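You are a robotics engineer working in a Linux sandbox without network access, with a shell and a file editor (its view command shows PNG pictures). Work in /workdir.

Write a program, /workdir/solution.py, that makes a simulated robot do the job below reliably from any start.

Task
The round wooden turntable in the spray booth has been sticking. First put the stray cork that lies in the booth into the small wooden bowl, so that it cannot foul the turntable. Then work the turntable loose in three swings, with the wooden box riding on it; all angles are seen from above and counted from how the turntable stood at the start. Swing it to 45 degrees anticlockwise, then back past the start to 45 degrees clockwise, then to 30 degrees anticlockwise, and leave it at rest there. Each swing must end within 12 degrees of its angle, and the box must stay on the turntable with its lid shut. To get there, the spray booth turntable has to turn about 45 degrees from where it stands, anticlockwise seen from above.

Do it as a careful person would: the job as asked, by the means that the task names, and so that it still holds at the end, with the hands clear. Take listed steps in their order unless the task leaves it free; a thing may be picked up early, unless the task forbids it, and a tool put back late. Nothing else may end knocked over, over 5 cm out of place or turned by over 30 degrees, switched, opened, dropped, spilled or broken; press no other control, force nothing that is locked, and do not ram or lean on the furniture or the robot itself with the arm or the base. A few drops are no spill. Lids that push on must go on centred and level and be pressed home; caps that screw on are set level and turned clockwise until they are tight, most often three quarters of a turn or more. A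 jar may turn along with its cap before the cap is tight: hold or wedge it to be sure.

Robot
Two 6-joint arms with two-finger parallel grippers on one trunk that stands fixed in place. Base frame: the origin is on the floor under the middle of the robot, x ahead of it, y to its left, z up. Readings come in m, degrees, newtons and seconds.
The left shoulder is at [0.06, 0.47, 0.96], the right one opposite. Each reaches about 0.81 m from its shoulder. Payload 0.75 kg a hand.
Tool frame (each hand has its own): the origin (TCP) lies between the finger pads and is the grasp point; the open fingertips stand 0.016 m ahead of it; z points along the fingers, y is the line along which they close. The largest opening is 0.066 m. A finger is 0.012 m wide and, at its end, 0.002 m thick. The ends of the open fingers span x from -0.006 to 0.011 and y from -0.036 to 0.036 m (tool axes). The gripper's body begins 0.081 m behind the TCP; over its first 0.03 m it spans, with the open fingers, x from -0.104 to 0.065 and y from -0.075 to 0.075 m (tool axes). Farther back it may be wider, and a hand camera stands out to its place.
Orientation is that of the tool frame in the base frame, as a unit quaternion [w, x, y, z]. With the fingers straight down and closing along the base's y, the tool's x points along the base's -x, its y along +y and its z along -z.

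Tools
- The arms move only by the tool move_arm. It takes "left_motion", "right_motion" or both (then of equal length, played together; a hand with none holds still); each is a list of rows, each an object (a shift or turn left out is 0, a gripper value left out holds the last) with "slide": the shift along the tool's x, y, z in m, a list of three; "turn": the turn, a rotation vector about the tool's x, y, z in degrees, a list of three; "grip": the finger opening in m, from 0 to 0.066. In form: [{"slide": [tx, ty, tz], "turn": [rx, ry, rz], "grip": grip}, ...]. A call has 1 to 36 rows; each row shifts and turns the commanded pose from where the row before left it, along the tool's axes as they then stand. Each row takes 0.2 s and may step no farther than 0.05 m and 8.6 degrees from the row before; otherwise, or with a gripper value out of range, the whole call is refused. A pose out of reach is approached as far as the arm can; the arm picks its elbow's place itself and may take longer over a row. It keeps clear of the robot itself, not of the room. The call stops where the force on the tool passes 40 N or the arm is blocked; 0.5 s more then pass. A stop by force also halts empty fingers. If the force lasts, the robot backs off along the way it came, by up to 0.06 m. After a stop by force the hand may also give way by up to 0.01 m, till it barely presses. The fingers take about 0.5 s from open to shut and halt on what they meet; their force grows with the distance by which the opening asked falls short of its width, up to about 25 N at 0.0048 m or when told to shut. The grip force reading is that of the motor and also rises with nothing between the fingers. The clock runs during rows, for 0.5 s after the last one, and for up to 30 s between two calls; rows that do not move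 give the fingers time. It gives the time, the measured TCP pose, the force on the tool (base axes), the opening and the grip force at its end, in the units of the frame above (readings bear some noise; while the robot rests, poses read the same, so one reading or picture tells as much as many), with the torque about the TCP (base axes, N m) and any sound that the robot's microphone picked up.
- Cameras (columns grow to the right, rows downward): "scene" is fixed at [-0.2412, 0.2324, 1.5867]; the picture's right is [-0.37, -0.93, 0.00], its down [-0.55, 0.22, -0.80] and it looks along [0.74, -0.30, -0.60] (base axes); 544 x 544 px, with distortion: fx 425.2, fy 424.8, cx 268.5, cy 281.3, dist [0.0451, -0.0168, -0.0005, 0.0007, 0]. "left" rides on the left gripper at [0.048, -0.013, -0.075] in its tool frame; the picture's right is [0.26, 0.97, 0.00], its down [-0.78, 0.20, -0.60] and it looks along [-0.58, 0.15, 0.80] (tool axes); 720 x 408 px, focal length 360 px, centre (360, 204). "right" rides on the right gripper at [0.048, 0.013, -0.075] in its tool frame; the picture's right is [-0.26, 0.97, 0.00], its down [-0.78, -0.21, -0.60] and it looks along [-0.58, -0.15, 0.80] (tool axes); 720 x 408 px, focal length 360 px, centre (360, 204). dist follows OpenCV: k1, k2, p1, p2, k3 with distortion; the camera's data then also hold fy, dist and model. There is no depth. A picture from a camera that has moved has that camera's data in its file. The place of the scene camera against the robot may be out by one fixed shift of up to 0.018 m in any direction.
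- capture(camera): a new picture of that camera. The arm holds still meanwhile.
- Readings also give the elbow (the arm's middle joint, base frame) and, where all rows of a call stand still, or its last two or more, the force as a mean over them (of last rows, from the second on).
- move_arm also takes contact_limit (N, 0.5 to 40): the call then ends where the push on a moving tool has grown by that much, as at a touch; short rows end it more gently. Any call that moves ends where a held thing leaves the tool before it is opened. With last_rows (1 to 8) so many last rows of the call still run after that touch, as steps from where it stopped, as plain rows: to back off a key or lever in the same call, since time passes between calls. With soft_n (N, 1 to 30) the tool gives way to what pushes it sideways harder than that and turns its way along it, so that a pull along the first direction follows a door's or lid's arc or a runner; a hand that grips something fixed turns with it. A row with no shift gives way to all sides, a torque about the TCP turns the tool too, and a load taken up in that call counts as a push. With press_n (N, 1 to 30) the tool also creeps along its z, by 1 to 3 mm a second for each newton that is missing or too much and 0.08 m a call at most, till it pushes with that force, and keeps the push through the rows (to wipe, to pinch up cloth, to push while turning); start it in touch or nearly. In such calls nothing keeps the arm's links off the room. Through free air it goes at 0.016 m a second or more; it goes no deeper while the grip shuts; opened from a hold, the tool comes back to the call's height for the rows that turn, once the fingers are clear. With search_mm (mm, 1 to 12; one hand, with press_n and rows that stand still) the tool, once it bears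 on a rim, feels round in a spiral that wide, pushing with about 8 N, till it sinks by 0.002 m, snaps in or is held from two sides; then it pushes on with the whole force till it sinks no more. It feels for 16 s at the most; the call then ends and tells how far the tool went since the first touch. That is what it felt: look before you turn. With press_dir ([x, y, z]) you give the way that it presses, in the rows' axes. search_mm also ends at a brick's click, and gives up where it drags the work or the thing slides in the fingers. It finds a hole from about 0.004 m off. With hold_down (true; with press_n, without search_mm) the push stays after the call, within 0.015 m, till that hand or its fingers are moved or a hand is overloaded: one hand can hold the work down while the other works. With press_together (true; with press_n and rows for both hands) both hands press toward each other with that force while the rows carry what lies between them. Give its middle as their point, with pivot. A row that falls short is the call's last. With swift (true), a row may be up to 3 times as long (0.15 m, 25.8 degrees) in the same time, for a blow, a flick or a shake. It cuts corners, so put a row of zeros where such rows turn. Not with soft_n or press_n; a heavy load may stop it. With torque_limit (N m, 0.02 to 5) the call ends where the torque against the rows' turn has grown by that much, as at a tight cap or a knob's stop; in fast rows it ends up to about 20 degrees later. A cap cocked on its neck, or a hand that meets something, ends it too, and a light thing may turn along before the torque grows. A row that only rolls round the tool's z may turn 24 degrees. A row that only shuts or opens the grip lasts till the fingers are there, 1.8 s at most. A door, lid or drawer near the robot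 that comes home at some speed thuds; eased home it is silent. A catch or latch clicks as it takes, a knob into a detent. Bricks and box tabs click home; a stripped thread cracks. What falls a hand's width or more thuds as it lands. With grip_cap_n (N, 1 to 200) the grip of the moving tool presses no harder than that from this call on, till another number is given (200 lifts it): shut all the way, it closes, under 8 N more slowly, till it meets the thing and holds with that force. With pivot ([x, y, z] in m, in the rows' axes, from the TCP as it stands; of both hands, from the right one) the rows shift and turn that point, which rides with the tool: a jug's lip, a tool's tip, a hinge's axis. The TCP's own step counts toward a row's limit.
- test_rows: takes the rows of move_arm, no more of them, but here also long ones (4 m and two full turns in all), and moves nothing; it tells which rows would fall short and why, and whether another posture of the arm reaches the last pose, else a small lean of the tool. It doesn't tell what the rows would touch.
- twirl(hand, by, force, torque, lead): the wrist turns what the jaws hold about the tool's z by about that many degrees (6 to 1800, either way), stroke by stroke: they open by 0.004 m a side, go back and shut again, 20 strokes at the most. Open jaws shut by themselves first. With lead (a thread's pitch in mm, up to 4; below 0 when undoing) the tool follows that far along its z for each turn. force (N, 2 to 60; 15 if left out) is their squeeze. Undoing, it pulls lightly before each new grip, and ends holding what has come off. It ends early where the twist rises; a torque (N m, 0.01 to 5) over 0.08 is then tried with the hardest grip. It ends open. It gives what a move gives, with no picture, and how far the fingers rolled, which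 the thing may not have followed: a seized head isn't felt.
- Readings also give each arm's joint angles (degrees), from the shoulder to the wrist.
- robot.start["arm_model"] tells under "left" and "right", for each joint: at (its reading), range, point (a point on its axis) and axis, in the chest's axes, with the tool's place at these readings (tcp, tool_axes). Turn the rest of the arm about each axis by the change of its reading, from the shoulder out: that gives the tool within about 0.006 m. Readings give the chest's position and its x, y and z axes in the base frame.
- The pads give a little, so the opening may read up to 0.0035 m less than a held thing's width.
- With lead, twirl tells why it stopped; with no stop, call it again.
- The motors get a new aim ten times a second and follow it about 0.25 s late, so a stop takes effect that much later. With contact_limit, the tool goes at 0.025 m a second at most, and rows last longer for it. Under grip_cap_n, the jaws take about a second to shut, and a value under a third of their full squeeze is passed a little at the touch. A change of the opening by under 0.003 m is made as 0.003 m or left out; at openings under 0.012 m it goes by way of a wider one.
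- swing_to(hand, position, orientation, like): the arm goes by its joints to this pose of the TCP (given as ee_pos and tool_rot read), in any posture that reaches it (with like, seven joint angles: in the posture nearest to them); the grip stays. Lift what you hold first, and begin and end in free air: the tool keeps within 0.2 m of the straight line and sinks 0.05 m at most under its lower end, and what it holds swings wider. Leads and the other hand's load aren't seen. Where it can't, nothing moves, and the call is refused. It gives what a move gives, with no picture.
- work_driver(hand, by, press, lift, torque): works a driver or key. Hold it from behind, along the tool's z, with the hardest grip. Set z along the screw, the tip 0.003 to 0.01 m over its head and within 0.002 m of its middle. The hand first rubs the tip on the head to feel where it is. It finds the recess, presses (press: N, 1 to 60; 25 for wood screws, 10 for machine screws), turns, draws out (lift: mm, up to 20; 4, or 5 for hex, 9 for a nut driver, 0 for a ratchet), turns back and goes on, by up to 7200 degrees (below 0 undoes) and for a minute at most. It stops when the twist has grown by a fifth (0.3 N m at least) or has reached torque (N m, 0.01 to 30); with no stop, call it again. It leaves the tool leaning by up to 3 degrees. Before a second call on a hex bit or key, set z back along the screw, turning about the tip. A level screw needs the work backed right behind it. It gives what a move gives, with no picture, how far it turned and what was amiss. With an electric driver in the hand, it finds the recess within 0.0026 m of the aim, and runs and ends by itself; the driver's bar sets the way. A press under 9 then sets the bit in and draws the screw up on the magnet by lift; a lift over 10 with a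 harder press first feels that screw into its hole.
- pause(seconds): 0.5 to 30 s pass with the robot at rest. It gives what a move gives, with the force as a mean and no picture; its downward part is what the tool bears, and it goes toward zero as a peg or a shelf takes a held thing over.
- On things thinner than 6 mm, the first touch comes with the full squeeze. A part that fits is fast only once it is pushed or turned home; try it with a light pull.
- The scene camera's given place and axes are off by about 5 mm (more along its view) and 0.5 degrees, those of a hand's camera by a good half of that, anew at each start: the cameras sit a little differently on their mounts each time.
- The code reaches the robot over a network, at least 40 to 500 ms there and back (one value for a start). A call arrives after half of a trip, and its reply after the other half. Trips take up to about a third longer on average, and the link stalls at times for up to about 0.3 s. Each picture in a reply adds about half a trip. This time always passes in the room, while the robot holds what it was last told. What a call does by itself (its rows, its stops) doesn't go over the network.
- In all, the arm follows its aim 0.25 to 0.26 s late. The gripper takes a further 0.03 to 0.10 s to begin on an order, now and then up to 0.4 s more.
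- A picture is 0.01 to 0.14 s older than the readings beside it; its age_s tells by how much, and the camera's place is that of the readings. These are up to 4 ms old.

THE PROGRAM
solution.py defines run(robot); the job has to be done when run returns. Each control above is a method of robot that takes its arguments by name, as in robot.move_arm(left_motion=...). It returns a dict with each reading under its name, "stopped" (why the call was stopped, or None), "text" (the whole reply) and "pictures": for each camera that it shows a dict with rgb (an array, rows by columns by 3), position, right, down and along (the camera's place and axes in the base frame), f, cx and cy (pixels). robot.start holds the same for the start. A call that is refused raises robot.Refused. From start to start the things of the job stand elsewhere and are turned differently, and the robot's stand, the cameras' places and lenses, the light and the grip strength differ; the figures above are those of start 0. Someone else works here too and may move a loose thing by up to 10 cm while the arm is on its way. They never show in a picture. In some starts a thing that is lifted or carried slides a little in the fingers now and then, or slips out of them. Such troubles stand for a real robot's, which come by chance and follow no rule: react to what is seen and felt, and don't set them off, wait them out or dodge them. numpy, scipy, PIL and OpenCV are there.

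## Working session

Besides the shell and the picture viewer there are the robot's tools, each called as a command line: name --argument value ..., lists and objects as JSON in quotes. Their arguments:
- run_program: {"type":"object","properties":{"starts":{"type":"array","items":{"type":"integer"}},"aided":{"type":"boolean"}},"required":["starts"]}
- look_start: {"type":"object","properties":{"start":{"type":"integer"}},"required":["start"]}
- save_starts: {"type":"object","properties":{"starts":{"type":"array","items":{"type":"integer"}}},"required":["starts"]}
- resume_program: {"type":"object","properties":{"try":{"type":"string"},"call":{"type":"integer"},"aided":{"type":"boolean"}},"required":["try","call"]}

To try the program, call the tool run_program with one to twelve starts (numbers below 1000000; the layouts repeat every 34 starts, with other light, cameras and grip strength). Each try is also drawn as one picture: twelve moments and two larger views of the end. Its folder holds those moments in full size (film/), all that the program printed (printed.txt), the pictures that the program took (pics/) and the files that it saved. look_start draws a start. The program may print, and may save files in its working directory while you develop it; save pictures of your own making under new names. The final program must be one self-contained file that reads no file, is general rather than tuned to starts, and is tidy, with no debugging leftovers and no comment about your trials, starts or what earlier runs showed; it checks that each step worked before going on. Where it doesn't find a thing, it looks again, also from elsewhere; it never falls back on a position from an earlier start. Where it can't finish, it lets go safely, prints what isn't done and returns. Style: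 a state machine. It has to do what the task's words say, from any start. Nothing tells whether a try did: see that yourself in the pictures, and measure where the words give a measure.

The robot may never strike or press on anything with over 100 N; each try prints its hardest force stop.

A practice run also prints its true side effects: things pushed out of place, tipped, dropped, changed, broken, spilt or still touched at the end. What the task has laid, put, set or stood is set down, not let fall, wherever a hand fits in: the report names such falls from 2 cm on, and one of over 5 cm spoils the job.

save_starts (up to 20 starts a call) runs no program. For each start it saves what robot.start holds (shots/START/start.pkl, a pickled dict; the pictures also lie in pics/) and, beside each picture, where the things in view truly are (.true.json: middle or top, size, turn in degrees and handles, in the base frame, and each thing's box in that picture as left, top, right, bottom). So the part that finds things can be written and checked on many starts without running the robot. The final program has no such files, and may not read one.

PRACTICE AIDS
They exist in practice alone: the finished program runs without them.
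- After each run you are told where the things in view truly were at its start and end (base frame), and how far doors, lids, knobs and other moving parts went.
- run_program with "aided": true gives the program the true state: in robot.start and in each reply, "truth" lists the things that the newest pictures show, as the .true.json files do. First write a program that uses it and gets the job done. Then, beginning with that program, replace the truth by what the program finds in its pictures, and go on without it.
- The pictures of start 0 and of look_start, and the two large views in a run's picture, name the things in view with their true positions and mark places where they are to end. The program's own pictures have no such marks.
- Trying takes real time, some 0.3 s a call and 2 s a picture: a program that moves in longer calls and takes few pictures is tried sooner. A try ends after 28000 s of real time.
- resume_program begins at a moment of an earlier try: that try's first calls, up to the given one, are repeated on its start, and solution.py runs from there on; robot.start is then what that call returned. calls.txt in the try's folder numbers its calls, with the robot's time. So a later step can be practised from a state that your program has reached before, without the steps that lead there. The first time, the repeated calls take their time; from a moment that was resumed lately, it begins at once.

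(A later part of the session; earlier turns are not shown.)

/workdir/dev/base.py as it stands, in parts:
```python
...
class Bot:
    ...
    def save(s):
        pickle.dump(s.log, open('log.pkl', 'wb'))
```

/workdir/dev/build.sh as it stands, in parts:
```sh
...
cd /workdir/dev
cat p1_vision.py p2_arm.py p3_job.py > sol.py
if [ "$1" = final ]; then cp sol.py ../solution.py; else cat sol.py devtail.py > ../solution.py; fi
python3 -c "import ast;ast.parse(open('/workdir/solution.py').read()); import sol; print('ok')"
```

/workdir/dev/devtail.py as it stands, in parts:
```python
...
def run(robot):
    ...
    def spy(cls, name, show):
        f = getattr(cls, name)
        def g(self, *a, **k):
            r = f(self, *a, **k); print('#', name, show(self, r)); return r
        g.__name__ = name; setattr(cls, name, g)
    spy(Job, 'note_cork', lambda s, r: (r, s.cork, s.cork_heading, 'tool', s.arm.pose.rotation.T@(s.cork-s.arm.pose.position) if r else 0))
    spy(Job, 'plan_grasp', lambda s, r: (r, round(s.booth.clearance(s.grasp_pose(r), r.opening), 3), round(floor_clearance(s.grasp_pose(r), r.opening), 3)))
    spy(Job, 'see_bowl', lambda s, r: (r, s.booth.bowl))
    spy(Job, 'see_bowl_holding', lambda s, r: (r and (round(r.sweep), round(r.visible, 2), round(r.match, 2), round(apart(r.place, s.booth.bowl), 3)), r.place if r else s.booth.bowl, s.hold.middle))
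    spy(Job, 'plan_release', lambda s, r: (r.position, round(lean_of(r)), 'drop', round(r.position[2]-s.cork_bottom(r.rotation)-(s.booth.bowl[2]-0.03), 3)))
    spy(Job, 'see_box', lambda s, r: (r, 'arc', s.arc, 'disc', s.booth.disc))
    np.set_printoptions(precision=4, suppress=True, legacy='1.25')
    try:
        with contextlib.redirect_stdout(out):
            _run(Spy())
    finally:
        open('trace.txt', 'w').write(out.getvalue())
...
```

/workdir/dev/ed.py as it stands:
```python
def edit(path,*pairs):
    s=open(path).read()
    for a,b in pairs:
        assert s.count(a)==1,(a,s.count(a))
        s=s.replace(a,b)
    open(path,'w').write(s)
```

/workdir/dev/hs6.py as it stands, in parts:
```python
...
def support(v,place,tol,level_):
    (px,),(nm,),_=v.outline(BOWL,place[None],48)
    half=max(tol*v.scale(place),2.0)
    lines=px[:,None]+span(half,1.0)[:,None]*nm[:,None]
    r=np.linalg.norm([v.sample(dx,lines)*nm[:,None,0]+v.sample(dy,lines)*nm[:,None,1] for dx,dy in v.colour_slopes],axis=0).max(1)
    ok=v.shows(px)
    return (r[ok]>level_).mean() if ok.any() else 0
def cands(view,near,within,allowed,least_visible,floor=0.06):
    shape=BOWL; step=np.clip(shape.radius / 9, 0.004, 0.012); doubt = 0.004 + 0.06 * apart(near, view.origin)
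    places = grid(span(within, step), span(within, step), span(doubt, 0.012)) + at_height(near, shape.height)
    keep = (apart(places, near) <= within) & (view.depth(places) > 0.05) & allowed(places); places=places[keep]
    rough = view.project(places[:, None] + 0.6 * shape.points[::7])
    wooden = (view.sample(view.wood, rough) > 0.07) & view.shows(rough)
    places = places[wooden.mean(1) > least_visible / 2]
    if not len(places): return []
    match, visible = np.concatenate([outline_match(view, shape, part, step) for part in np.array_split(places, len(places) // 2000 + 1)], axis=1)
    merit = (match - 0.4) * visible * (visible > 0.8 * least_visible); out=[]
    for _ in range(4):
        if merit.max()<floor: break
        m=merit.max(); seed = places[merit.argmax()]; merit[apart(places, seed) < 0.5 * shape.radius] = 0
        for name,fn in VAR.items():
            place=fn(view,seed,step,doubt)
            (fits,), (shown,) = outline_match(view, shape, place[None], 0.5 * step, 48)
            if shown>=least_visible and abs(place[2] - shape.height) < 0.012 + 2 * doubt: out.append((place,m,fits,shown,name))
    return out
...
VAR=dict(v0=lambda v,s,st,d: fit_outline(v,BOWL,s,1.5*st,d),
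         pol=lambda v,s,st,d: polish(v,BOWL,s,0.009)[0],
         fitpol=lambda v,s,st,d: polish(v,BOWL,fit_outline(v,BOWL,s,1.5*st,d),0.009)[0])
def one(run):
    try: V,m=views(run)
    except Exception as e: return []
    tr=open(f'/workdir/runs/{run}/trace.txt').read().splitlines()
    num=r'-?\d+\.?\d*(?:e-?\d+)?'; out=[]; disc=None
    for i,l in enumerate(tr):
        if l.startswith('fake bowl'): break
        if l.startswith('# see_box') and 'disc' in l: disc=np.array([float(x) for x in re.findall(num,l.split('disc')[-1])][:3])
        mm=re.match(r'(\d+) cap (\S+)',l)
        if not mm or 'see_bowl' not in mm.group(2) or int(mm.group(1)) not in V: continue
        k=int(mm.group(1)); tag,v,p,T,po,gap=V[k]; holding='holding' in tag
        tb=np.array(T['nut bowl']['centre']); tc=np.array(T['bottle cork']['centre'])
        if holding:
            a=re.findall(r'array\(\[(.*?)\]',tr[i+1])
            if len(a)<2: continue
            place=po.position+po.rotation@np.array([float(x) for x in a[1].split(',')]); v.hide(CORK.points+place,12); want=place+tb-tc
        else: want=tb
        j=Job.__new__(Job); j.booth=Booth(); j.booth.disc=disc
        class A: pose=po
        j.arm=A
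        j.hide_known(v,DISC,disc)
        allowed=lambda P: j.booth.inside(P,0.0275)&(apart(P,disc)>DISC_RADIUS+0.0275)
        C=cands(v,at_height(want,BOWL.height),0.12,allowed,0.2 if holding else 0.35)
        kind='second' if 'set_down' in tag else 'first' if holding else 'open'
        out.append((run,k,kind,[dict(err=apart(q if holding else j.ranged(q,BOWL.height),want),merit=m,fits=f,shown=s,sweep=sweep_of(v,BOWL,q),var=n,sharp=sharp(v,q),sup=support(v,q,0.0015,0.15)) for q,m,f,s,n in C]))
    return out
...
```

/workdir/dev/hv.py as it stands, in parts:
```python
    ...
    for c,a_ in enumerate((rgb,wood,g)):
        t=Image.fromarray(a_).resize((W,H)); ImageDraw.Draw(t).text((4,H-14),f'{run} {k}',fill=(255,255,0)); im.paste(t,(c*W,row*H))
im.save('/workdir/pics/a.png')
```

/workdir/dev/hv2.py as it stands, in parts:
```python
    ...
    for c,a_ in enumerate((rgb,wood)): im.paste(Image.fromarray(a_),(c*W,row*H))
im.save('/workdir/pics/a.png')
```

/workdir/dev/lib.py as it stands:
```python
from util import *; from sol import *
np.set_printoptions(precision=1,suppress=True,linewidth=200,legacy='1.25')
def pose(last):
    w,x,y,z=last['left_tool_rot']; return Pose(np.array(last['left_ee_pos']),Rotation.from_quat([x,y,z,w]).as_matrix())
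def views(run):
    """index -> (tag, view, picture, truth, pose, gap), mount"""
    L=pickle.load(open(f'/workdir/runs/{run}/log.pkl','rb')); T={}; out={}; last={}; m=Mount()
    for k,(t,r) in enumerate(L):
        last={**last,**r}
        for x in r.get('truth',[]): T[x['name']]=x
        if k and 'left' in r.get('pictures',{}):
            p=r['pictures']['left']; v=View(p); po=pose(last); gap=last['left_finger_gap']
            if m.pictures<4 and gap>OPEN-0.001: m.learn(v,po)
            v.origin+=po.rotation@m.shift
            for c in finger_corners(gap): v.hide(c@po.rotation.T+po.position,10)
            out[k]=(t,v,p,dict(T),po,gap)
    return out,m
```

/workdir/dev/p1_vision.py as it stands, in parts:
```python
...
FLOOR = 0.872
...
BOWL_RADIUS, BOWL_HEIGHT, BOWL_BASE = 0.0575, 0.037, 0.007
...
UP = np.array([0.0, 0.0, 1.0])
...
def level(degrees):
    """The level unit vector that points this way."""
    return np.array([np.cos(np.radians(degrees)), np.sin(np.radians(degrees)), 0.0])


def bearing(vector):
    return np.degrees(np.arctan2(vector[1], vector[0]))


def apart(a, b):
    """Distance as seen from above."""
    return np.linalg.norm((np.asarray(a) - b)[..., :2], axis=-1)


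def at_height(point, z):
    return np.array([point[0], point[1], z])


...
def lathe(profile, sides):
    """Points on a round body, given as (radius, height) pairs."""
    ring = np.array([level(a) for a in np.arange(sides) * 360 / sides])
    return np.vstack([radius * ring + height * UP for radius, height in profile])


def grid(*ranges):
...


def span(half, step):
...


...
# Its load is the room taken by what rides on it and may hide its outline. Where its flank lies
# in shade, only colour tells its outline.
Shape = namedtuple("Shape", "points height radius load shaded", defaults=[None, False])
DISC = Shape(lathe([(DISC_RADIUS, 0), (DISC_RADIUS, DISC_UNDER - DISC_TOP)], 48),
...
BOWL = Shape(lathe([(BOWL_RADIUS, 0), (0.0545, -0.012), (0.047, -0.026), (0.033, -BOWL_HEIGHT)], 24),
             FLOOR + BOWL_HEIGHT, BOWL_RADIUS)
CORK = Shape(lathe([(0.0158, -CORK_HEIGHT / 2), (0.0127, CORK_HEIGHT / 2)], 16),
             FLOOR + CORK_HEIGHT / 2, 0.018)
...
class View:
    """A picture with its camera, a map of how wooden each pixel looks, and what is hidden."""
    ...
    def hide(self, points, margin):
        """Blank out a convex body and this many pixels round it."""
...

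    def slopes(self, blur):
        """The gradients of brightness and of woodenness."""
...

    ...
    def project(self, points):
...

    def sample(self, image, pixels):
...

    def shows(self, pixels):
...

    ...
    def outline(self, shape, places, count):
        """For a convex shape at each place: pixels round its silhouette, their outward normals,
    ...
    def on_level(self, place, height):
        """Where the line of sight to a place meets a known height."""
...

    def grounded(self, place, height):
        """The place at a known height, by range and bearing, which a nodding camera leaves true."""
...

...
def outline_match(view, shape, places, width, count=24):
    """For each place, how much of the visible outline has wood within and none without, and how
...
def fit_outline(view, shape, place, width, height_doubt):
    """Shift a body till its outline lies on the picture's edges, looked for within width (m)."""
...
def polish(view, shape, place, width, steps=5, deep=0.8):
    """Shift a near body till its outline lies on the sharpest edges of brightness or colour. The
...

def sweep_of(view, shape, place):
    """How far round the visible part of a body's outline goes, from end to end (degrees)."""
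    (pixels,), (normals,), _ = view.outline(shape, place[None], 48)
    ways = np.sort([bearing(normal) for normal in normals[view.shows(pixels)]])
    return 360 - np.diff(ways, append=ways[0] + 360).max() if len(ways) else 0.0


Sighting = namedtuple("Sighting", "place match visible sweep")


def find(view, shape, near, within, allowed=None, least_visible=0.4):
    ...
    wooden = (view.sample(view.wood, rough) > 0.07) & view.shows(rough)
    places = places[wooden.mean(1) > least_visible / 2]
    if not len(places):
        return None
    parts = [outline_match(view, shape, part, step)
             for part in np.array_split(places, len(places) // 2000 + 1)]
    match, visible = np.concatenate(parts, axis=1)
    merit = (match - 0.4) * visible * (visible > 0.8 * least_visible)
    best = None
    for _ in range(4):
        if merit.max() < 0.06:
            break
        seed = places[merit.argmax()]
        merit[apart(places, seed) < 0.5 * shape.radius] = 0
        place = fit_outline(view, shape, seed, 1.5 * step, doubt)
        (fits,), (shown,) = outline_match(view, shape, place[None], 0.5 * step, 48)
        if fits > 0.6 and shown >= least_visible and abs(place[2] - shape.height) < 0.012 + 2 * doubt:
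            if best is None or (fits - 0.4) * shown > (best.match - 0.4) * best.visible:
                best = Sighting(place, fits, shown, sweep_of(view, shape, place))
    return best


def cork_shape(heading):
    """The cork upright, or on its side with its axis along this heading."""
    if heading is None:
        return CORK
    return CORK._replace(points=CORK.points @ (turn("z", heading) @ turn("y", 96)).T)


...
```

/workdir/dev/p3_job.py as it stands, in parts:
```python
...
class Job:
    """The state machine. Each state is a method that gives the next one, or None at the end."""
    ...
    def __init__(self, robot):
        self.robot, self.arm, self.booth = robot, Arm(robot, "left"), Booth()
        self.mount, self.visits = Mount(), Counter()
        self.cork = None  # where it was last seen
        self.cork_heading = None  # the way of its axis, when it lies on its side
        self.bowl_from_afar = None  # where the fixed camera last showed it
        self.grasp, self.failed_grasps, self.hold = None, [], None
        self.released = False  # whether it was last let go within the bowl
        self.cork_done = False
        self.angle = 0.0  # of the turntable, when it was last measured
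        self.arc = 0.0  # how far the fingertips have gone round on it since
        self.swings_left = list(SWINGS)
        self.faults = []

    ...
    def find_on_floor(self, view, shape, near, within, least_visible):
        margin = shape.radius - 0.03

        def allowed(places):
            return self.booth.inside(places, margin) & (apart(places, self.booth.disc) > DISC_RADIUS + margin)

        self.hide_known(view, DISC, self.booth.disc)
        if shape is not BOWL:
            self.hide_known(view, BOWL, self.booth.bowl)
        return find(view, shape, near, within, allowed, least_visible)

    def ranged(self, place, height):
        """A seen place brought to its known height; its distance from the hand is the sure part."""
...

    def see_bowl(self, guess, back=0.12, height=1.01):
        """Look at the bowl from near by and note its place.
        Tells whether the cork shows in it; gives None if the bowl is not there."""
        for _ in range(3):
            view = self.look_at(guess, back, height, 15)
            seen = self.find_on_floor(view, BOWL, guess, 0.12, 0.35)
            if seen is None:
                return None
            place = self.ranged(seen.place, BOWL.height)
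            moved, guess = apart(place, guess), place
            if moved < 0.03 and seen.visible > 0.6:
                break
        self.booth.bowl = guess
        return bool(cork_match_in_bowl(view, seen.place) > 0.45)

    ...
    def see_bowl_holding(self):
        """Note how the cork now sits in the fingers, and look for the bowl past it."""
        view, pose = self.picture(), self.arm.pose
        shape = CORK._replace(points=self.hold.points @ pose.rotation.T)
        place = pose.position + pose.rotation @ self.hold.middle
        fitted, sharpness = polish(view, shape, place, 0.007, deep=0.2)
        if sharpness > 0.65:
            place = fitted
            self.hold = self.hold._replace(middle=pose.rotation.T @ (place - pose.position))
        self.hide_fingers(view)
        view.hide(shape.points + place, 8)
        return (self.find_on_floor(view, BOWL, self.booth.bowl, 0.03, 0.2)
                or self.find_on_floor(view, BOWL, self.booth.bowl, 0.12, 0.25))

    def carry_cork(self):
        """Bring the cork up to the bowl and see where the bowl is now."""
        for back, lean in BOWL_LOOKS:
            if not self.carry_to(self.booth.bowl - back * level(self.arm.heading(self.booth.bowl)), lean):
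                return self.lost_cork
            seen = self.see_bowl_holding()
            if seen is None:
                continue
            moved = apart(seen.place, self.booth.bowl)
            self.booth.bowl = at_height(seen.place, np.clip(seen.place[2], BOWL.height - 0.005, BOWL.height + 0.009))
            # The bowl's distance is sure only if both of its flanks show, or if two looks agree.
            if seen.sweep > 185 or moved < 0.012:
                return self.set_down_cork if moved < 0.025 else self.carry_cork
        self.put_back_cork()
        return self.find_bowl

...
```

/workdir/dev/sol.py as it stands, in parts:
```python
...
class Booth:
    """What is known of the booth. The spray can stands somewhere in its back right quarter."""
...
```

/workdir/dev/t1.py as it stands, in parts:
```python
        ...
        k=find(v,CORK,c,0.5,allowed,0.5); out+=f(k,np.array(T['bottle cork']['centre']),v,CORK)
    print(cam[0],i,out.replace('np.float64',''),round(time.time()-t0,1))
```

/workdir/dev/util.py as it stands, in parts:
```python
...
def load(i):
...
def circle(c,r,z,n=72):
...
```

```bash
cd /workdir/dev; cat > hv3.py <<'EOF'
import sys,re
from lib import *
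from PIL import Image, ImageDraw
items=[a.split(':') for a in sys.argv[1:]]
im=Image.new('RGB',(1500,420*((len(items)+2)//3))); cache={}
for n,(run,k) in enumerate(items):
    k=int(k)
    if run not in cache: cache[run]=views(run)[0]
    tag,v,p,T,po,gap=cache[run][k]
    tb=at_height(T['nut bowl']['centre'],BOWL.height)
    if 'holding' in tag: v.hide(CORK.points+po.position+po.rotation@np.array([0.003,0,0.006]),12)
    best=max((polish(v,BOWL,tb+s,0.009) for s in grid(span(0.012,0.012),span(0.012,0.012),[-0.008,0.008])),key=lambda f:f[1]); q=best[0]
    print(run,k,((q-tb)*1000).round(),round(best[1],2),T['nut bowl'].get('turn'),T['nut bowl'].get('tilt'))
    px=v.outline(BOWL,q[None],64)[0][0]; c=px.mean(0); w=np.ptp(px[:,0])*1.3; Z=500/w
    M=np.array([[Z,0,250-Z*c[0]],[0,Z,210-Z*c[1]]])
    rgb=cv2.warpAffine((255*(v.rgb/255)**0.6).astype(np.uint8),M,(500,420),flags=cv2.INTER_CUBIC)
    for x in px: cv2.circle(rgb,tuple((M@[*x,1]).astype(int).tolist()),1,(255,0,0),-1)
    for x in v.project(q+lathe([(BOWL_RADIUS,0)],48)): cv2.circle(rgb,tuple((M@[*x,1]).astype(int).tolist()),1,(0,80,255),-1)
    cv2.putText(rgb,f'{run} {k}',(5,410),0,0.5,(255,255,0))
    im.paste(Image.fromarray(rgb),((n%3)*500,(n//3)*420))
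im.save('/workdir/pics/a.png')
EOF
python3 hv3.py 020_start92:19 020_start24:33 020_start24:40 020_start70:13 020_start70:30 020_start84:13; python3 -c "
import pickle
L=pickle.load(open('/workdir/runs/020_start92/log.pkl','rb')); print([x for x in L[0][1]['truth'] if 'bowl' in x['name']])"; grep -n "cap .*see_bowl" ../runs/020_start70/trace.txt ../runs/020_start84/trace.txt | cut -c1-110
```

```text
020_start92 19 [-6. -4. 10.] 0.85 None 0
020_start24 33 [ -1. -30.  -6.] 0.69 None 0
020_start24 40 [ 10. -19.  -9.] 0.68 None 0
020_start70 13 [-0. -3.  8.] 0.97 None 0
[{'name': 'nut bowl', 'centre': [0.633, -0.012, 0.891], 'size': [0.116, 0.113, 0.037], 'yaw': -169.0, 'tilt': 0, 'foot_top_z': [0.872, 0.909]}]
../runs/020_start70/trace.txt:20:13 cap find_bowl/see_bowl/look_at/look/picture | cork [0.58, 0.046, 0.887] 0 
../runs/020_start70/trace.txt:54:32 cap carry_cork/see_bowl_holding/picture | cork [0.538, -0.034, 0.941] 13 b
../runs/020_start70/trace.txt:59:34 cap set_down_cork/see_bowl_holding/picture | cork [0.577, -0.082, 0.94] 30
../runs/020_start70/trace.txt:72:41 cap check_cork/see_bowl/look_at/look/picture | cork [0.583, -0.087, 0.894]
../runs/020_start84/trace.txt:20:13 cap find_bowl/see_bowl/look_at/look/picture | cork [0.379, 0.237, 0.887] 0
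../runs/020_start84/trace.txt:50:30 cap carry_cork/see_bowl_holding/picture | cork [0.538, 0.07, 0.932] 13 bow
../runs/020_start84/trace.txt:55:32 cap set_down_cork/see_bowl_holding/picture | cork [0.588, 0.021, 0.938] 15
../runs/020_start84/trace.txt:72:41 cap check_cork/see_bowl/look_at/look/picture | cork [0.589, 0.02, 0.894] 0Traceback (most recent call last):
  File "/workdir/dev/hv3.py", line 9, in <module>
    tag,v,p,T,po,gap=cache[run][k]
                     ~~~~~~~~~~^^^
KeyError: 30
```

View /workdir/pics/a.png

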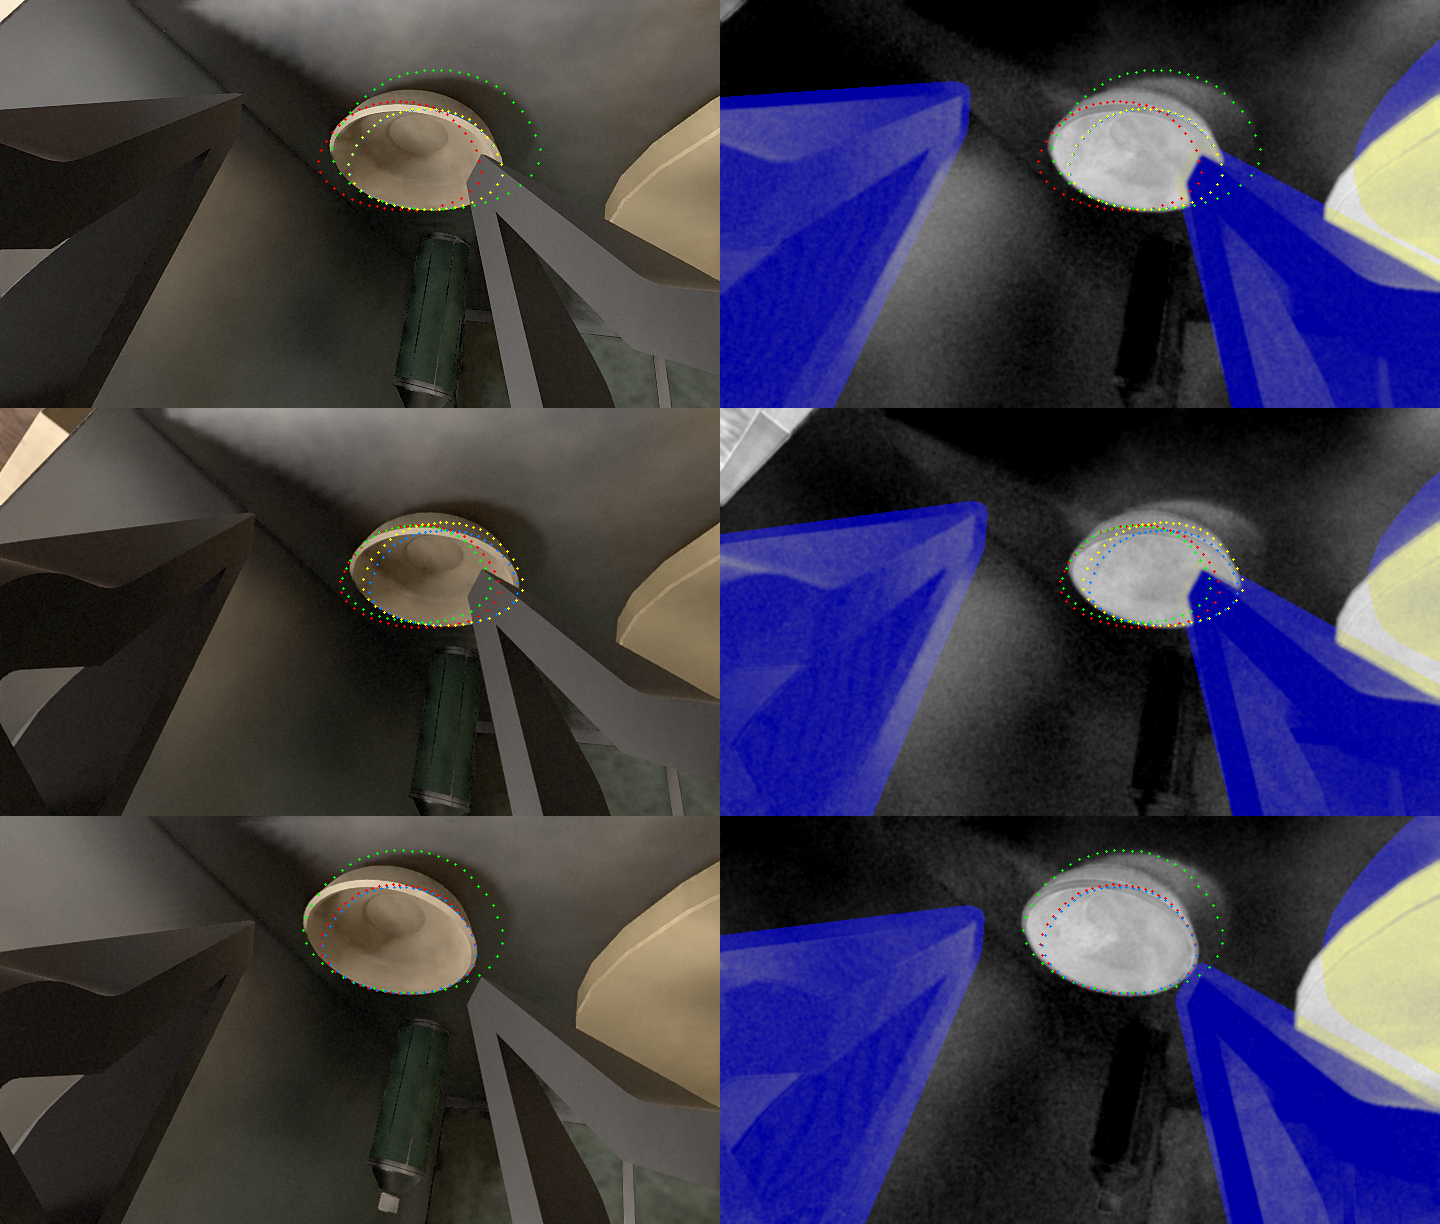

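```bash
cd /workdir/dev; python3 hv3.py 020_start92:19 020_start24:33 020_start24:40 020_start70:13 020_start70:32 020_start84:13
```

```text
020_start92 19 [-6. -4. 10.] 0.85 None 0
020_start24 33 [ -1. -30.  -6.] 0.69 None 0
020_start24 40 [ 10. -19.  -9.] 0.68 None 0
020_start70 13 [-0. -3.  8.] 0.97 None 0
020_start70 32 [-2. -1.  9.] 0.73 None 0
020_start84 13 [ 2. -9.  8.] 0.91 None 0
```

View /workdir/pics/a.png

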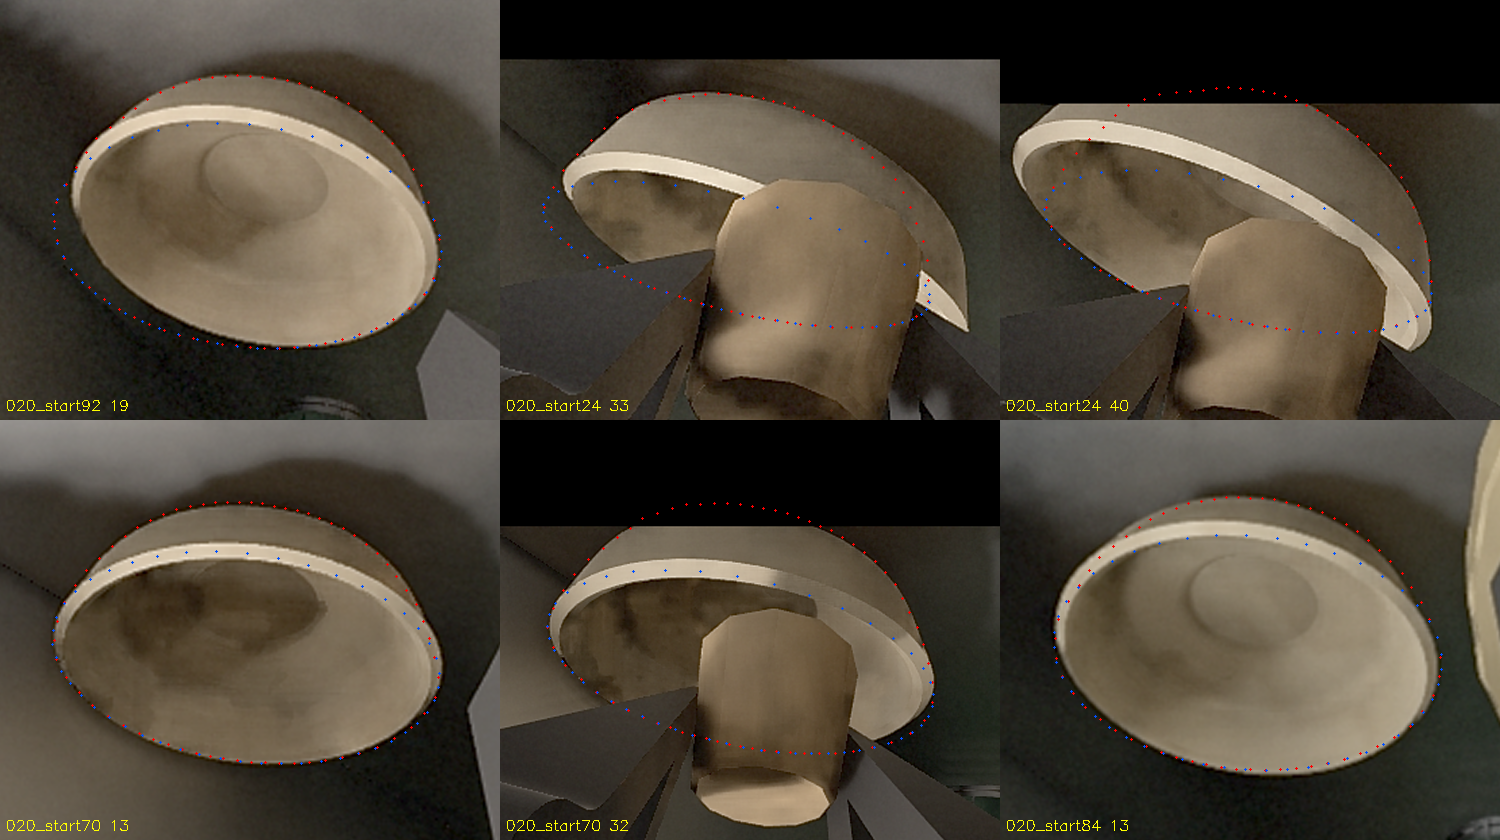

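```bash
cd /workdir/dev; python3 - <<'EOF'
s=open('hs6.py').read()
a=s.index('        for name,fn in VAR.items():'); b=s.index('def one(run)')
s=s[:a]+'''        across=level(bearing(seed-view.origin)+90)
        for slope in span(0.16,0.08):
            sh=sloping(slope*across)
            p1=fit_outline(view,sh,seed,1.5*step,doubt)
            for name,place in (('fit',p1),('pol',polish(view,sh,p1,0.006,steps=3)[0])):
                (fits,), (shown,) = outline_match(view, sh, place[None], 0.5 * step, 48)
                if shown>=least_visible and abs(place[2] - shape.height) < 0.012 + 2 * doubt: out.append((place,m,fits,shown,(name,round(slope,2),sharp(view,sh,place))))
    return out
def sloping(slope):
    P=BOWL.points
    return BOWL._replace(points=P+np.outer((P@slope)*(1+P[:,2]/BOWL_HEIGHT),UP))
def sharp(v,sh,place):
    pixels,normals,_=v.outline(sh,place[None],48)
    rises=[v.sample(dx,pixels)*normals[...,0]+v.sample(dy,pixels)*normals[...,1] for dx,dy in v.colour_slopes]
    return np.where(v.shows(pixels),np.tanh(np.linalg.norm(rises,axis=0)/0.08),0.6).mean()
'''+s[b:]
s=s.replace("var=n,sharp=sharp(v,q),sup=support(v,q,0.0015,0.15))","var=n[0],slope=n[1],sharp=n[2],dz=q[2]-BOWL.height)").replace('hs6.pkl','hs7.pkl')
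open('hs7.py','w').write(s)
EOF
time python3 hs7.py; cat > hq.py <<'EOF'
import pickle,numpy as np
R=pickle.load(open('/workdir/dev/hs7.pkl','rb'))
rules={'fits':(lambda c:c['fits']>0.6,lambda c:(c['fits']-0.4)*c['shown']),
       'both':(lambda c:c['fits']>0.6,lambda c:c['sharp']+0.3*(c['fits']-0.4)*c['shown'])}
for var in ('fit','pol'):
  for rn,(okf,key) in rules.items():
    for mode in ('level','free','kept'):
      res={k:[] for k in ('open','first','second')}; last={}
      for run,k,kd,C in R:
        ok=[c for c in C if c['var']==var and okf(c) and (c['slope']==0 if mode=='level' else True if mode=='free' or kd=='open' else c['slope']==last.get(run,0))]
        b=max(ok,key=key) if ok else None
        if b and kd=='open': last[run]=b['slope']
        if kd=='first' and b and b['sweep']<186: continue
        res[kd].append(b['err']*1000 if b else np.nan)
      print('%s %-5s %-5s'%(var,rn,mode),' | '.join('%s none %d med %.1f p90 %4.1f max %4.1f >15:%2d'%(kd,np.isnan(E).sum(),np.nanmedian(E),np.nanpercentile(E,90),np.nanmax(E),(np.array(E)>15).sum()) for kd,E in res.items()))
key=rules['both'][1]
print([(run[4:].replace('start',''),max([c for c in C if c['var']=='pol'],key=key)['slope']) for run,k,kd,C in R if kd=='open' and k<20])
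EOF
python3 hq.py | sed 's/np.float64//g'
```

```text
fit fits  level open none 1 med 6.0 p90 11.7 max 37.2 >15: 8 | first none 1 med 3.2 p90 12.1 max 32.2 >15: 2 | second none 2 med 8.9 p90 40.1 max 86.7 >15:16
fit fits  free  open none 0 med 5.8 p90 10.1 max 18.4 >15: 1 | first none 0 med 3.2 p90  6.6 max 28.0 >15: 2 | second none 0 med 14.7 p90 59.5 max 119.1 >15:28
fit fits  kept  open none 0 med 5.8 p90 10.1 max 18.4 >15: 1 | first none 1 med 3.1 p90  6.1 max 28.0 >15: 1 | second none 1 med 6.0 p90 28.7 max 53.6 >15:11
fit both  level open none 1 med 6.0 p90 11.9 max 37.2 >15: 7 | first none 1 med 3.4 p90  9.7 max 32.2 >15: 2 | second none 2 med 10.8 p90 45.3 max 113.6 >15:19
fit both  free  open none 0 med 5.8 p90 11.0 max 25.4 >15: 4 | first none 0 med 4.0 p90  7.0 max 28.0 >15: 1 | second none 0 med 10.8 p90 48.8 max 105.6 >15:19
fit both  kept  open none 0 med 5.8 p90 11.0 max 25.4 >15: 4 | first none 3 med 3.1 p90  5.1 max 12.7 >15: 0 | second none 3 med 6.9 p90 22.3 max 45.2 >15:13
pol fits  level open none 0 med 5.8 p90 12.7 max 36.3 >15: 7 | first none 0 med 4.0 p90 11.8 max 47.0 >15: 3 | second none 3 med 9.4 p90 42.6 max 101.9 >15:20
pol fits  free  open none 0 med 5.8 p90 10.9 max 33.4 >15: 1 | first none 0 med 4.2 p90  7.0 max 47.0 >15: 1 | second none 0 med 20.3 p90 68.6 max 116.2 >15:36
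pol fits  kept  open none 0 med 5.8 p90 10.9 max 33.4 >15: 1 | first none 1 med 3.7 p90  7.4 max 32.3 >15: 1 | second none 3 med 8.4 p90 20.3 max 58.0 >15:15
pol both  level open none 0 med 5.9 p90 12.8 max 36.3 >15: 6 | first none 0 med 4.1 p90  9.5 max 47.0 >15: 3 | second none 3 med 9.0 p90 47.3 max 101.9 >15:18
pol both  free  open none 0 med 5.6 p90  9.9 max 13.8 >15: 0 | first none 0 med 4.5 p90  6.8 max 32.3 >15: 1 | second none 0 med 12.4 p90 48.7 max 115.6 >15:27
pol both  kept  open none 0 med 5.6 p90  9.9 max 13.8 >15: 0 | first none 1 med 3.5 p90  6.8 max 17.4 >15: 1 | second none 4 med 7.7 p90 19.5 max 46.1 >15:12
[('1', (0.08)), ('16', (0.08)), ('17', (0.0)), ('18', (0.0)), ('20', (-0.08)), ('21', (0.0)), ('22', (0.0)), ('23', (0.0)), ('15', (0.08)), ('19', (-0.08)), ('2', (0.0)), ('4', (0.08)), ('7', (0.0)), ('9', (-0.08)), ('36', (0.0)), ('38', (0.08)), ('41', (0.0)), ('49', (0.08)), ('34', (0.0)), ('34', (0.0)), ('37', (0.0)), ('39', (0.0)), ('39', (0.0)), ('40', (0.0)), ('42', (0.0)), ('42', (0.0)), ('48', (0.0)), ('3401', (0.08)), ('3401', (0.08)), ('3402', (0.0)), ('3406', (0.0)), ('3409', (-0.08)), ('3410', (0.0)), ('3411', (0.0)), ('3412', (0.0)), ('3412', (0.0)), ('3413', (0.0)), ('3416', (0.08)), ('3417', (0.0)), ('3418', (0.0)), ('3419', (-0.08)), ('3401', (0.08)), ('3401', (0.08)), ('3402', (0.0)), ('3411', (0.0)), ('3412', (0.0)), ('3412', (0.0)), ('6802', (0.0)), ('6803', (0.0)), ('6805', (0.0)), ('6805', (0.0)), ('6811', (0.0)), ('6814', (0.0)), ('6817', (0.0)), ('6820', (-0.08)), ('6821', (0.0)), ('6822', (0.0)), ('6823', (0.0)), ('24', (0.16)), ('24', (0.16)), ('58', (0.16)), ('58', (0.08)), ('63', (0.0)), ('65', (0.0)), ('69', (0.08)), ('70', (0.0)), ('84', (0.08)), ('92', (0.08)), ('92', (0.16)), ('92', (0.16))]
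real	1m43.488s
user	3m20.374s
sys	0m3.666s
```

```bash
cd /workdir/dev; python3 - <<'EOF'
from ed import edit
edit('p1_vision.py',
('''# in shade, only colour tells its outline.
Shape = namedtuple("Shape", "points height radius load shaded", defaults=[None, False])''',
'''# in shade, only colour tells its outline. The top of an uneven thing may have any of its slopes.
Shape = namedtuple("Shape", "points height radius load shaded slopes", defaults=[None, False, (0.0,)])'''),
('''             FLOOR + BOWL_HEIGHT, BOWL_RADIUS)''','''             FLOOR + BOWL_HEIGHT, BOWL_RADIUS, slopes=span(0.18, 0.06))'''),
('''Sighting = namedtuple("Sighting", "place match visible sweep")
''','''def sloping_forms(shape, heading):
    """The shape with its top at each of its slopes across this heading, and its foot level."""
    heights = shape.points[:, 2]
    rises = (shape.points @ level(heading + 90)) * (heights - heights.min()) / np.ptp(heights)
    return [shape._replace(points=shape.points + np.outer(slope * rises, UP), slopes=(0.0,))
            for slope in shape.slopes]


Sighting = namedtuple("Sighting", "place shape match visible")
'''),
('''        place = fit_outline(view, shape, seed, 1.5 * step, doubt)
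        (fits,), (shown,) = outline_match(view, shape, place[None], 0.5 * step, 48)
        if fits > 0.6 and shown >= least_visible and abs(place[2] - shape.height) < 0.012 + 2 * doubt:
            if best is None or (fits - 0.4) * shown > (best.match - 0.4) * best.visible:
                best = Sighting(place, fits, shown, sweep_of(view, shape, place))
    return best
''','''        for form in sloping_forms(shape, bearing(seed - view.origin)):
            place = fit_outline(view, form, seed, 1.5 * step, doubt)
            (fits,), (shown,) = outline_match(view, form, place[None], 0.5 * step, 48)
            if fits > 0.6 and shown >= least_visible and abs(place[2] - shape.height) < 0.012 + 2 * doubt:
                sightings.append(Sighting(place, form, fits, shown))
    return max(sightings, key=lambda seen: (seen.match - 0.4) * seen.visible, default=None)
'''),
('''    best = None
    for _ in range(4):
        if merit.max() < 0.06:''','''    sightings = []
    for _ in range(4):
        if merit.max() < 0.06:'''),
('''def sweep_of(view, shape, place):
    """How far round the visible part of a body's outline goes, from end to end (degrees)."""
    (pixels,), (normals,), _ = view.outline(shape, place[None], 48)
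    ways = np.sort([bearing(normal) for normal in normals[view.shows(pixels)]])
    return 360 - np.diff(ways, append=ways[0] + 360).max() if len(ways) else 0.0


''',''),
('''def cork_shape(heading):''','''def shows_both_flanks(view, seen):
    """Whether the visible outline goes over half way round, so that its size tells its distance."""
    (pixels,), (normals,), _ = view.outline(seen.shape, seen.place[None], 48)
    ways = np.sort([bearing(normal) for normal in normals[view.shows(pixels)]])
    return np.diff(ways, append=ways[0] + 360).max() < 175


def cork_shape(heading):'''))
edit('p3_job.py',
('''        self.bowl_from_afar = None''','''        self.bowl_shape = BOWL  # with the slope of its rim, once that has been seen
        self.bowl_from_afar = None'''),
('''        if shape is not BOWL:''','''        if shape is CORK:'''),
('''        self.booth.bowl = guess
''','''        self.booth.bowl, self.bowl_shape = guess, seen.shape
'''),
('''        """Note how the cork now sits in the fingers, and look for the bowl past it."""
''','''        """Note how the cork now sits in the fingers, and look for the bowl past it.
        Gives the bowl's place (or None) and whether that place is sure."""
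'''),
('''        return (self.find_on_floor(view, BOWL, self.booth.bowl, 0.03, 0.2)
                or self.find_on_floor(view, BOWL, self.booth.bowl, 0.12, 0.25))
''','''        seen = (self.find_on_floor(view, self.bowl_shape, self.booth.bowl, 0.03, 0.2)
                or self.find_on_floor(view, BOWL, self.booth.bowl, 0.12, 0.25))
        if seen is None:
            return None, False
        bowl = at_height(seen.place, np.clip(seen.place[2], BOWL.height - 0.005, BOWL.height + 0.009))
        return bowl, shows_both_flanks(view, seen) or apart(bowl, self.booth.bowl) < 0.012
'''),
('''            seen = self.see_bowl_holding()
            if seen is None:
                continue
            moved = apart(seen.place, self.booth.bowl)
            self.booth.bowl = at_height(seen.place, np.clip(seen.place[2], BOWL.height - 0.005, BOWL.height + 0.009))
            # The bowl's distance is sure only if both of its flanks show, or if two looks agree.
            if seen.sweep > 185 or moved < 0.012:
                return self.set_down_cork if moved < 0.025 else self.carry_cork
''','''            bowl, sure = self.see_bowl_holding()
            if bowl is not None:
                moved, self.booth.bowl = apart(bowl, self.booth.bowl), bowl
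                if sure:
                    return self.set_down_cork if moved < 0.025 else self.carry_cork
'''),
('''        seen = self.see_bowl_holding()
        if (seen is None or apart(seen.place, self.booth.bowl) > 0.03) and''','''        bowl, _ = self.see_bowl_holding()
        if (bowl is None or apart(bowl, self.booth.bowl) > 0.03) and'''))
edit('devtail.py',("lambda s, r: (r and (round(r.sweep), round(r.visible, 2), round(r.match, 2), round(apart(r.place, s.booth.bowl), 3)), r.place if r else s.booth.bowl, s.hold.middle))","lambda s, r: ((r[1], None if r[0] is None else round(apart(r[0], s.booth.bowl), 3)), s.booth.bowl if r[0] is None else r[0], s.hold.middle))"))
EOF
grep -n "DISC_FACE\|find(view" sol.py | head -20; ./build.sh; awk 'length>120' sol.py
cat > hs8.py <<'EOF'
"""Replay every logged picture in which the bowl is looked for, with the present and the former code."""
import sys,glob,os,re,time
from lib import *
import sol, final_v1 as old
from multiprocessing import Pool
def one(run):
    try: V,m=views(run)
    except Exception as e: return []
    L=pickle.load(open(f'/workdir/runs/{run}/log.pkl','rb'))
    tr=open(f'/workdir/runs/{run}/trace.txt').read().splitlines()
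    num=r'-?\d+\.?\d*(?:e-?\d+)?'; out=[]; disc=None; shape=BOWL; rng=np.random.default_rng(1); T={}
    for i,l in enumerate(tr):
        if l.startswith('fake bowl'): break
        if l.startswith('# see_box') and 'disc' in l: disc=np.array([float(x) for x in re.findall(num,l.split('disc')[-1])][:3])
        mm=re.match(r'(\d+) cap (\S+)',l)
        if not mm or 'bowl' not in mm.group(2): continue
        k=int(mm.group(1)); tag=mm.group(2)
        tb=np.array(eval(re.search(r'bowl (\[.*?\])',l).group(1))) if 'bowl [' in l else None
        if tb is None: continue
        if k in V: _,v,p,T,po,gap=V[k]
        else: v=View(L[k][1]['pictures']['scene'])
        kind='scene' if k not in V else 'second' if 'set_down' in tag else 'first' if 'holding' in tag else 'open' if 'see_bowl' in tag else 'survey'
        want=tb
        if kind in('first','second'):
            a=re.findall(r'array\(\[(.*?)\]',tr[i+1])
            if len(a)<2: continue
            place=po.position+po.rotation@np.array([float(x) for x in a[1].split(',')]); v.hide(CORK.points+place,12); want=place+tb-np.array(T['bottle cork']['centre'])
        near=at_height(want,BOWL.height)+np.r_[rng.normal(0,0.006,2),0]; res=[]
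        for M in (old,sol):
            j=M.Job.__new__(M.Job); j.booth=M.Booth(); j.booth.disc=disc
            if k in V:
                class A: pose=po
                j.arm=A
            if kind=='survey': s=j.find_on_floor(v,M.BOWL,disc,0.5,0.5); q=s and v.grounded(s.place,BOWL.height)
            elif kind=='scene': s=j.find_on_floor(v,M.BOWL,near,0.14,0.5); q=s and v.on_level(s.place,BOWL.height)
            elif kind=='open':
                s=j.find_on_floor(v,M.BOWL,near,0.12,0.35); q=s and j.ranged(s.place,BOWL.height)
                if s and M is sol: shape=s.shape
            else:
                s=j.find_on_floor(v,shape if M is sol else M.BOWL,near,0.03,0.2) or j.find_on_floor(v,M.BOWL,near,0.12,0.25); q=s and s.place
            res.append(apart(q,want)*1000 if s else np.nan)
        out.append((run,k,kind,*res,bool(s and shows_both_flanks(v,s))))
    return out
runs=sorted(os.path.basename(os.path.dirname(p)) for p in glob.glob('/workdir/runs/0*/log.pkl') if int(os.path.basename(os.path.dirname(p))[:3])>=11)
with Pool(2) as P: R=sum(P.map(one,runs),[])
for kd in ('survey','scene','open','first','second'):
    for c,n in ((3,'old'),(4,'new')):
        E=np.array([r[c] for r in R if r[2]==kd])
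        print('%-7s %s n %3d none %3d med %4.1f p90 %4.1f max %5.1f >15: %d >30: %d'%(kd,n,len(E),np.isnan(E).sum(),np.nanmedian(E),np.nanpercentile(E,90),np.nanmax(E),(E>15).sum(),(E>30).sum()))
for r in R:
    if (r[2] in('open','first') and not r[4]<14) or (r[2] in('survey','scene') and r[4]>33): print(r)
EOF
time python3 hs8.py | sed 's/np.float64//g'
```

```text
77:DISC_FACE = DISC._replace(points=lathe([(DISC_RADIUS, 0)], 48), shaded=False)
267:def find(view, shape, near, within, allowed=None, least_visible=0.4):
774:        seen = find(view, shape, place, doubt, least_visible=0.2)
787:        return find(view, shape, near, within, allowed, least_visible)
838:            seen = find(view, DISC, self.booth.disc, 0.06, least_visible=0.3)
863:            seen = find(view, DISC, self.arm.shoulder + 0.63 * level(-18), 0.25, least_visible=0.35)
876:            seen = find(view, DISC, self.booth.disc, 0.07, least_visible=0.2)
878:                face = fit_outline(view, DISC_FACE, at_height(seen.place, DISC_TOP), 0.008, 0.002)
ok
survey  old n  63 none   0 med 16.4 p90 42.1 max  47.1 >15: 40 >30: 11
survey  new n  63 none   0 med 15.1 p90 39.9 max  46.9 >15: 32 >30: 11
scene   old n  51 none  12 med 12.1 p90 23.5 max  28.0 >15: 14 >30: 0
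scene   new n  51 none  11 med 12.3 p90 23.4 max  27.2 >15: 15 >30: 0
open    old n 146 none   3 med  6.1 p90 11.4 max  38.6 >15: 8 >30: 3
open    new n 146 none   2 med  5.8 p90 10.6 max  21.0 >15: 3 >30: 0
first   old n  62 none   2 med  3.6 p90 13.4 max  43.1 >15: 4 >30: 3
first   new n  62 none   0 med  3.4 p90  8.9 max  71.6 >15: 3 >30: 1
second  old n  56 none   4 med 10.2 p90 48.0 max  86.9 >15: 19 >30: 8
second  new n  56 none   1 med  9.1 p90 29.0 max 107.1 >15: 17 >30: 5
('014_start34', 11, 'survey', 33.6984813020751, 33.6984813020751, True)
('014_start39', 11, 'survey', 43.5613028853622, 42.8497197883986, True)
('014_start42', 11, 'survey', 46.9815206883424, 45.02110623115733, True)
('015_start3401', 13, 'open', nan, nan, False)
('015_start3401', 17, 'open', nan, nan, False)
('015_start3412', 12, 'survey', 45.37312057132177, 45.37312057132177, True)
('016_start3401', 13, 'open', nan, 20.993698682588764, True)
('016_start3412', 12, 'survey', 46.90673080064209, 46.90673080064209, True)
('017_start6805', 11, 'survey', 44.040807767868976, 42.88187725076436, True)
('017_start6811', 13, 'open', 16.52894620292221, 17.99253945960994, True)
('017_start6811', 45, 'open', 15.837217806867528, 16.83511112857075, True)
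('019_start24', 12, 'survey', 34.67516105060518, 34.766786594075505, True)
('019_start24', 35, 'first', 31.58793748679322, 26.900631428587833, False)
('019_start24', 39, 'first', nan, 71.59149360232593, False)
('020_start24', 12, 'survey', 34.8004256168023, 35.64655184455806, True)
('020_start24', 33, 'first', 43.088868367270734, 22.26737018309533, True)
('020_start58', 11, 'survey', 41.65736767978466, 40.05496458685391, True)
('020_start92', 11, 'survey', 42.16416120537902, 39.2428345944838, True)
('020_start92', 15, 'survey', 47.07916594225314, 46.33992018678578, True)
real	1m2.:00s
user	1m56.270s
sys	0m5.179s
```

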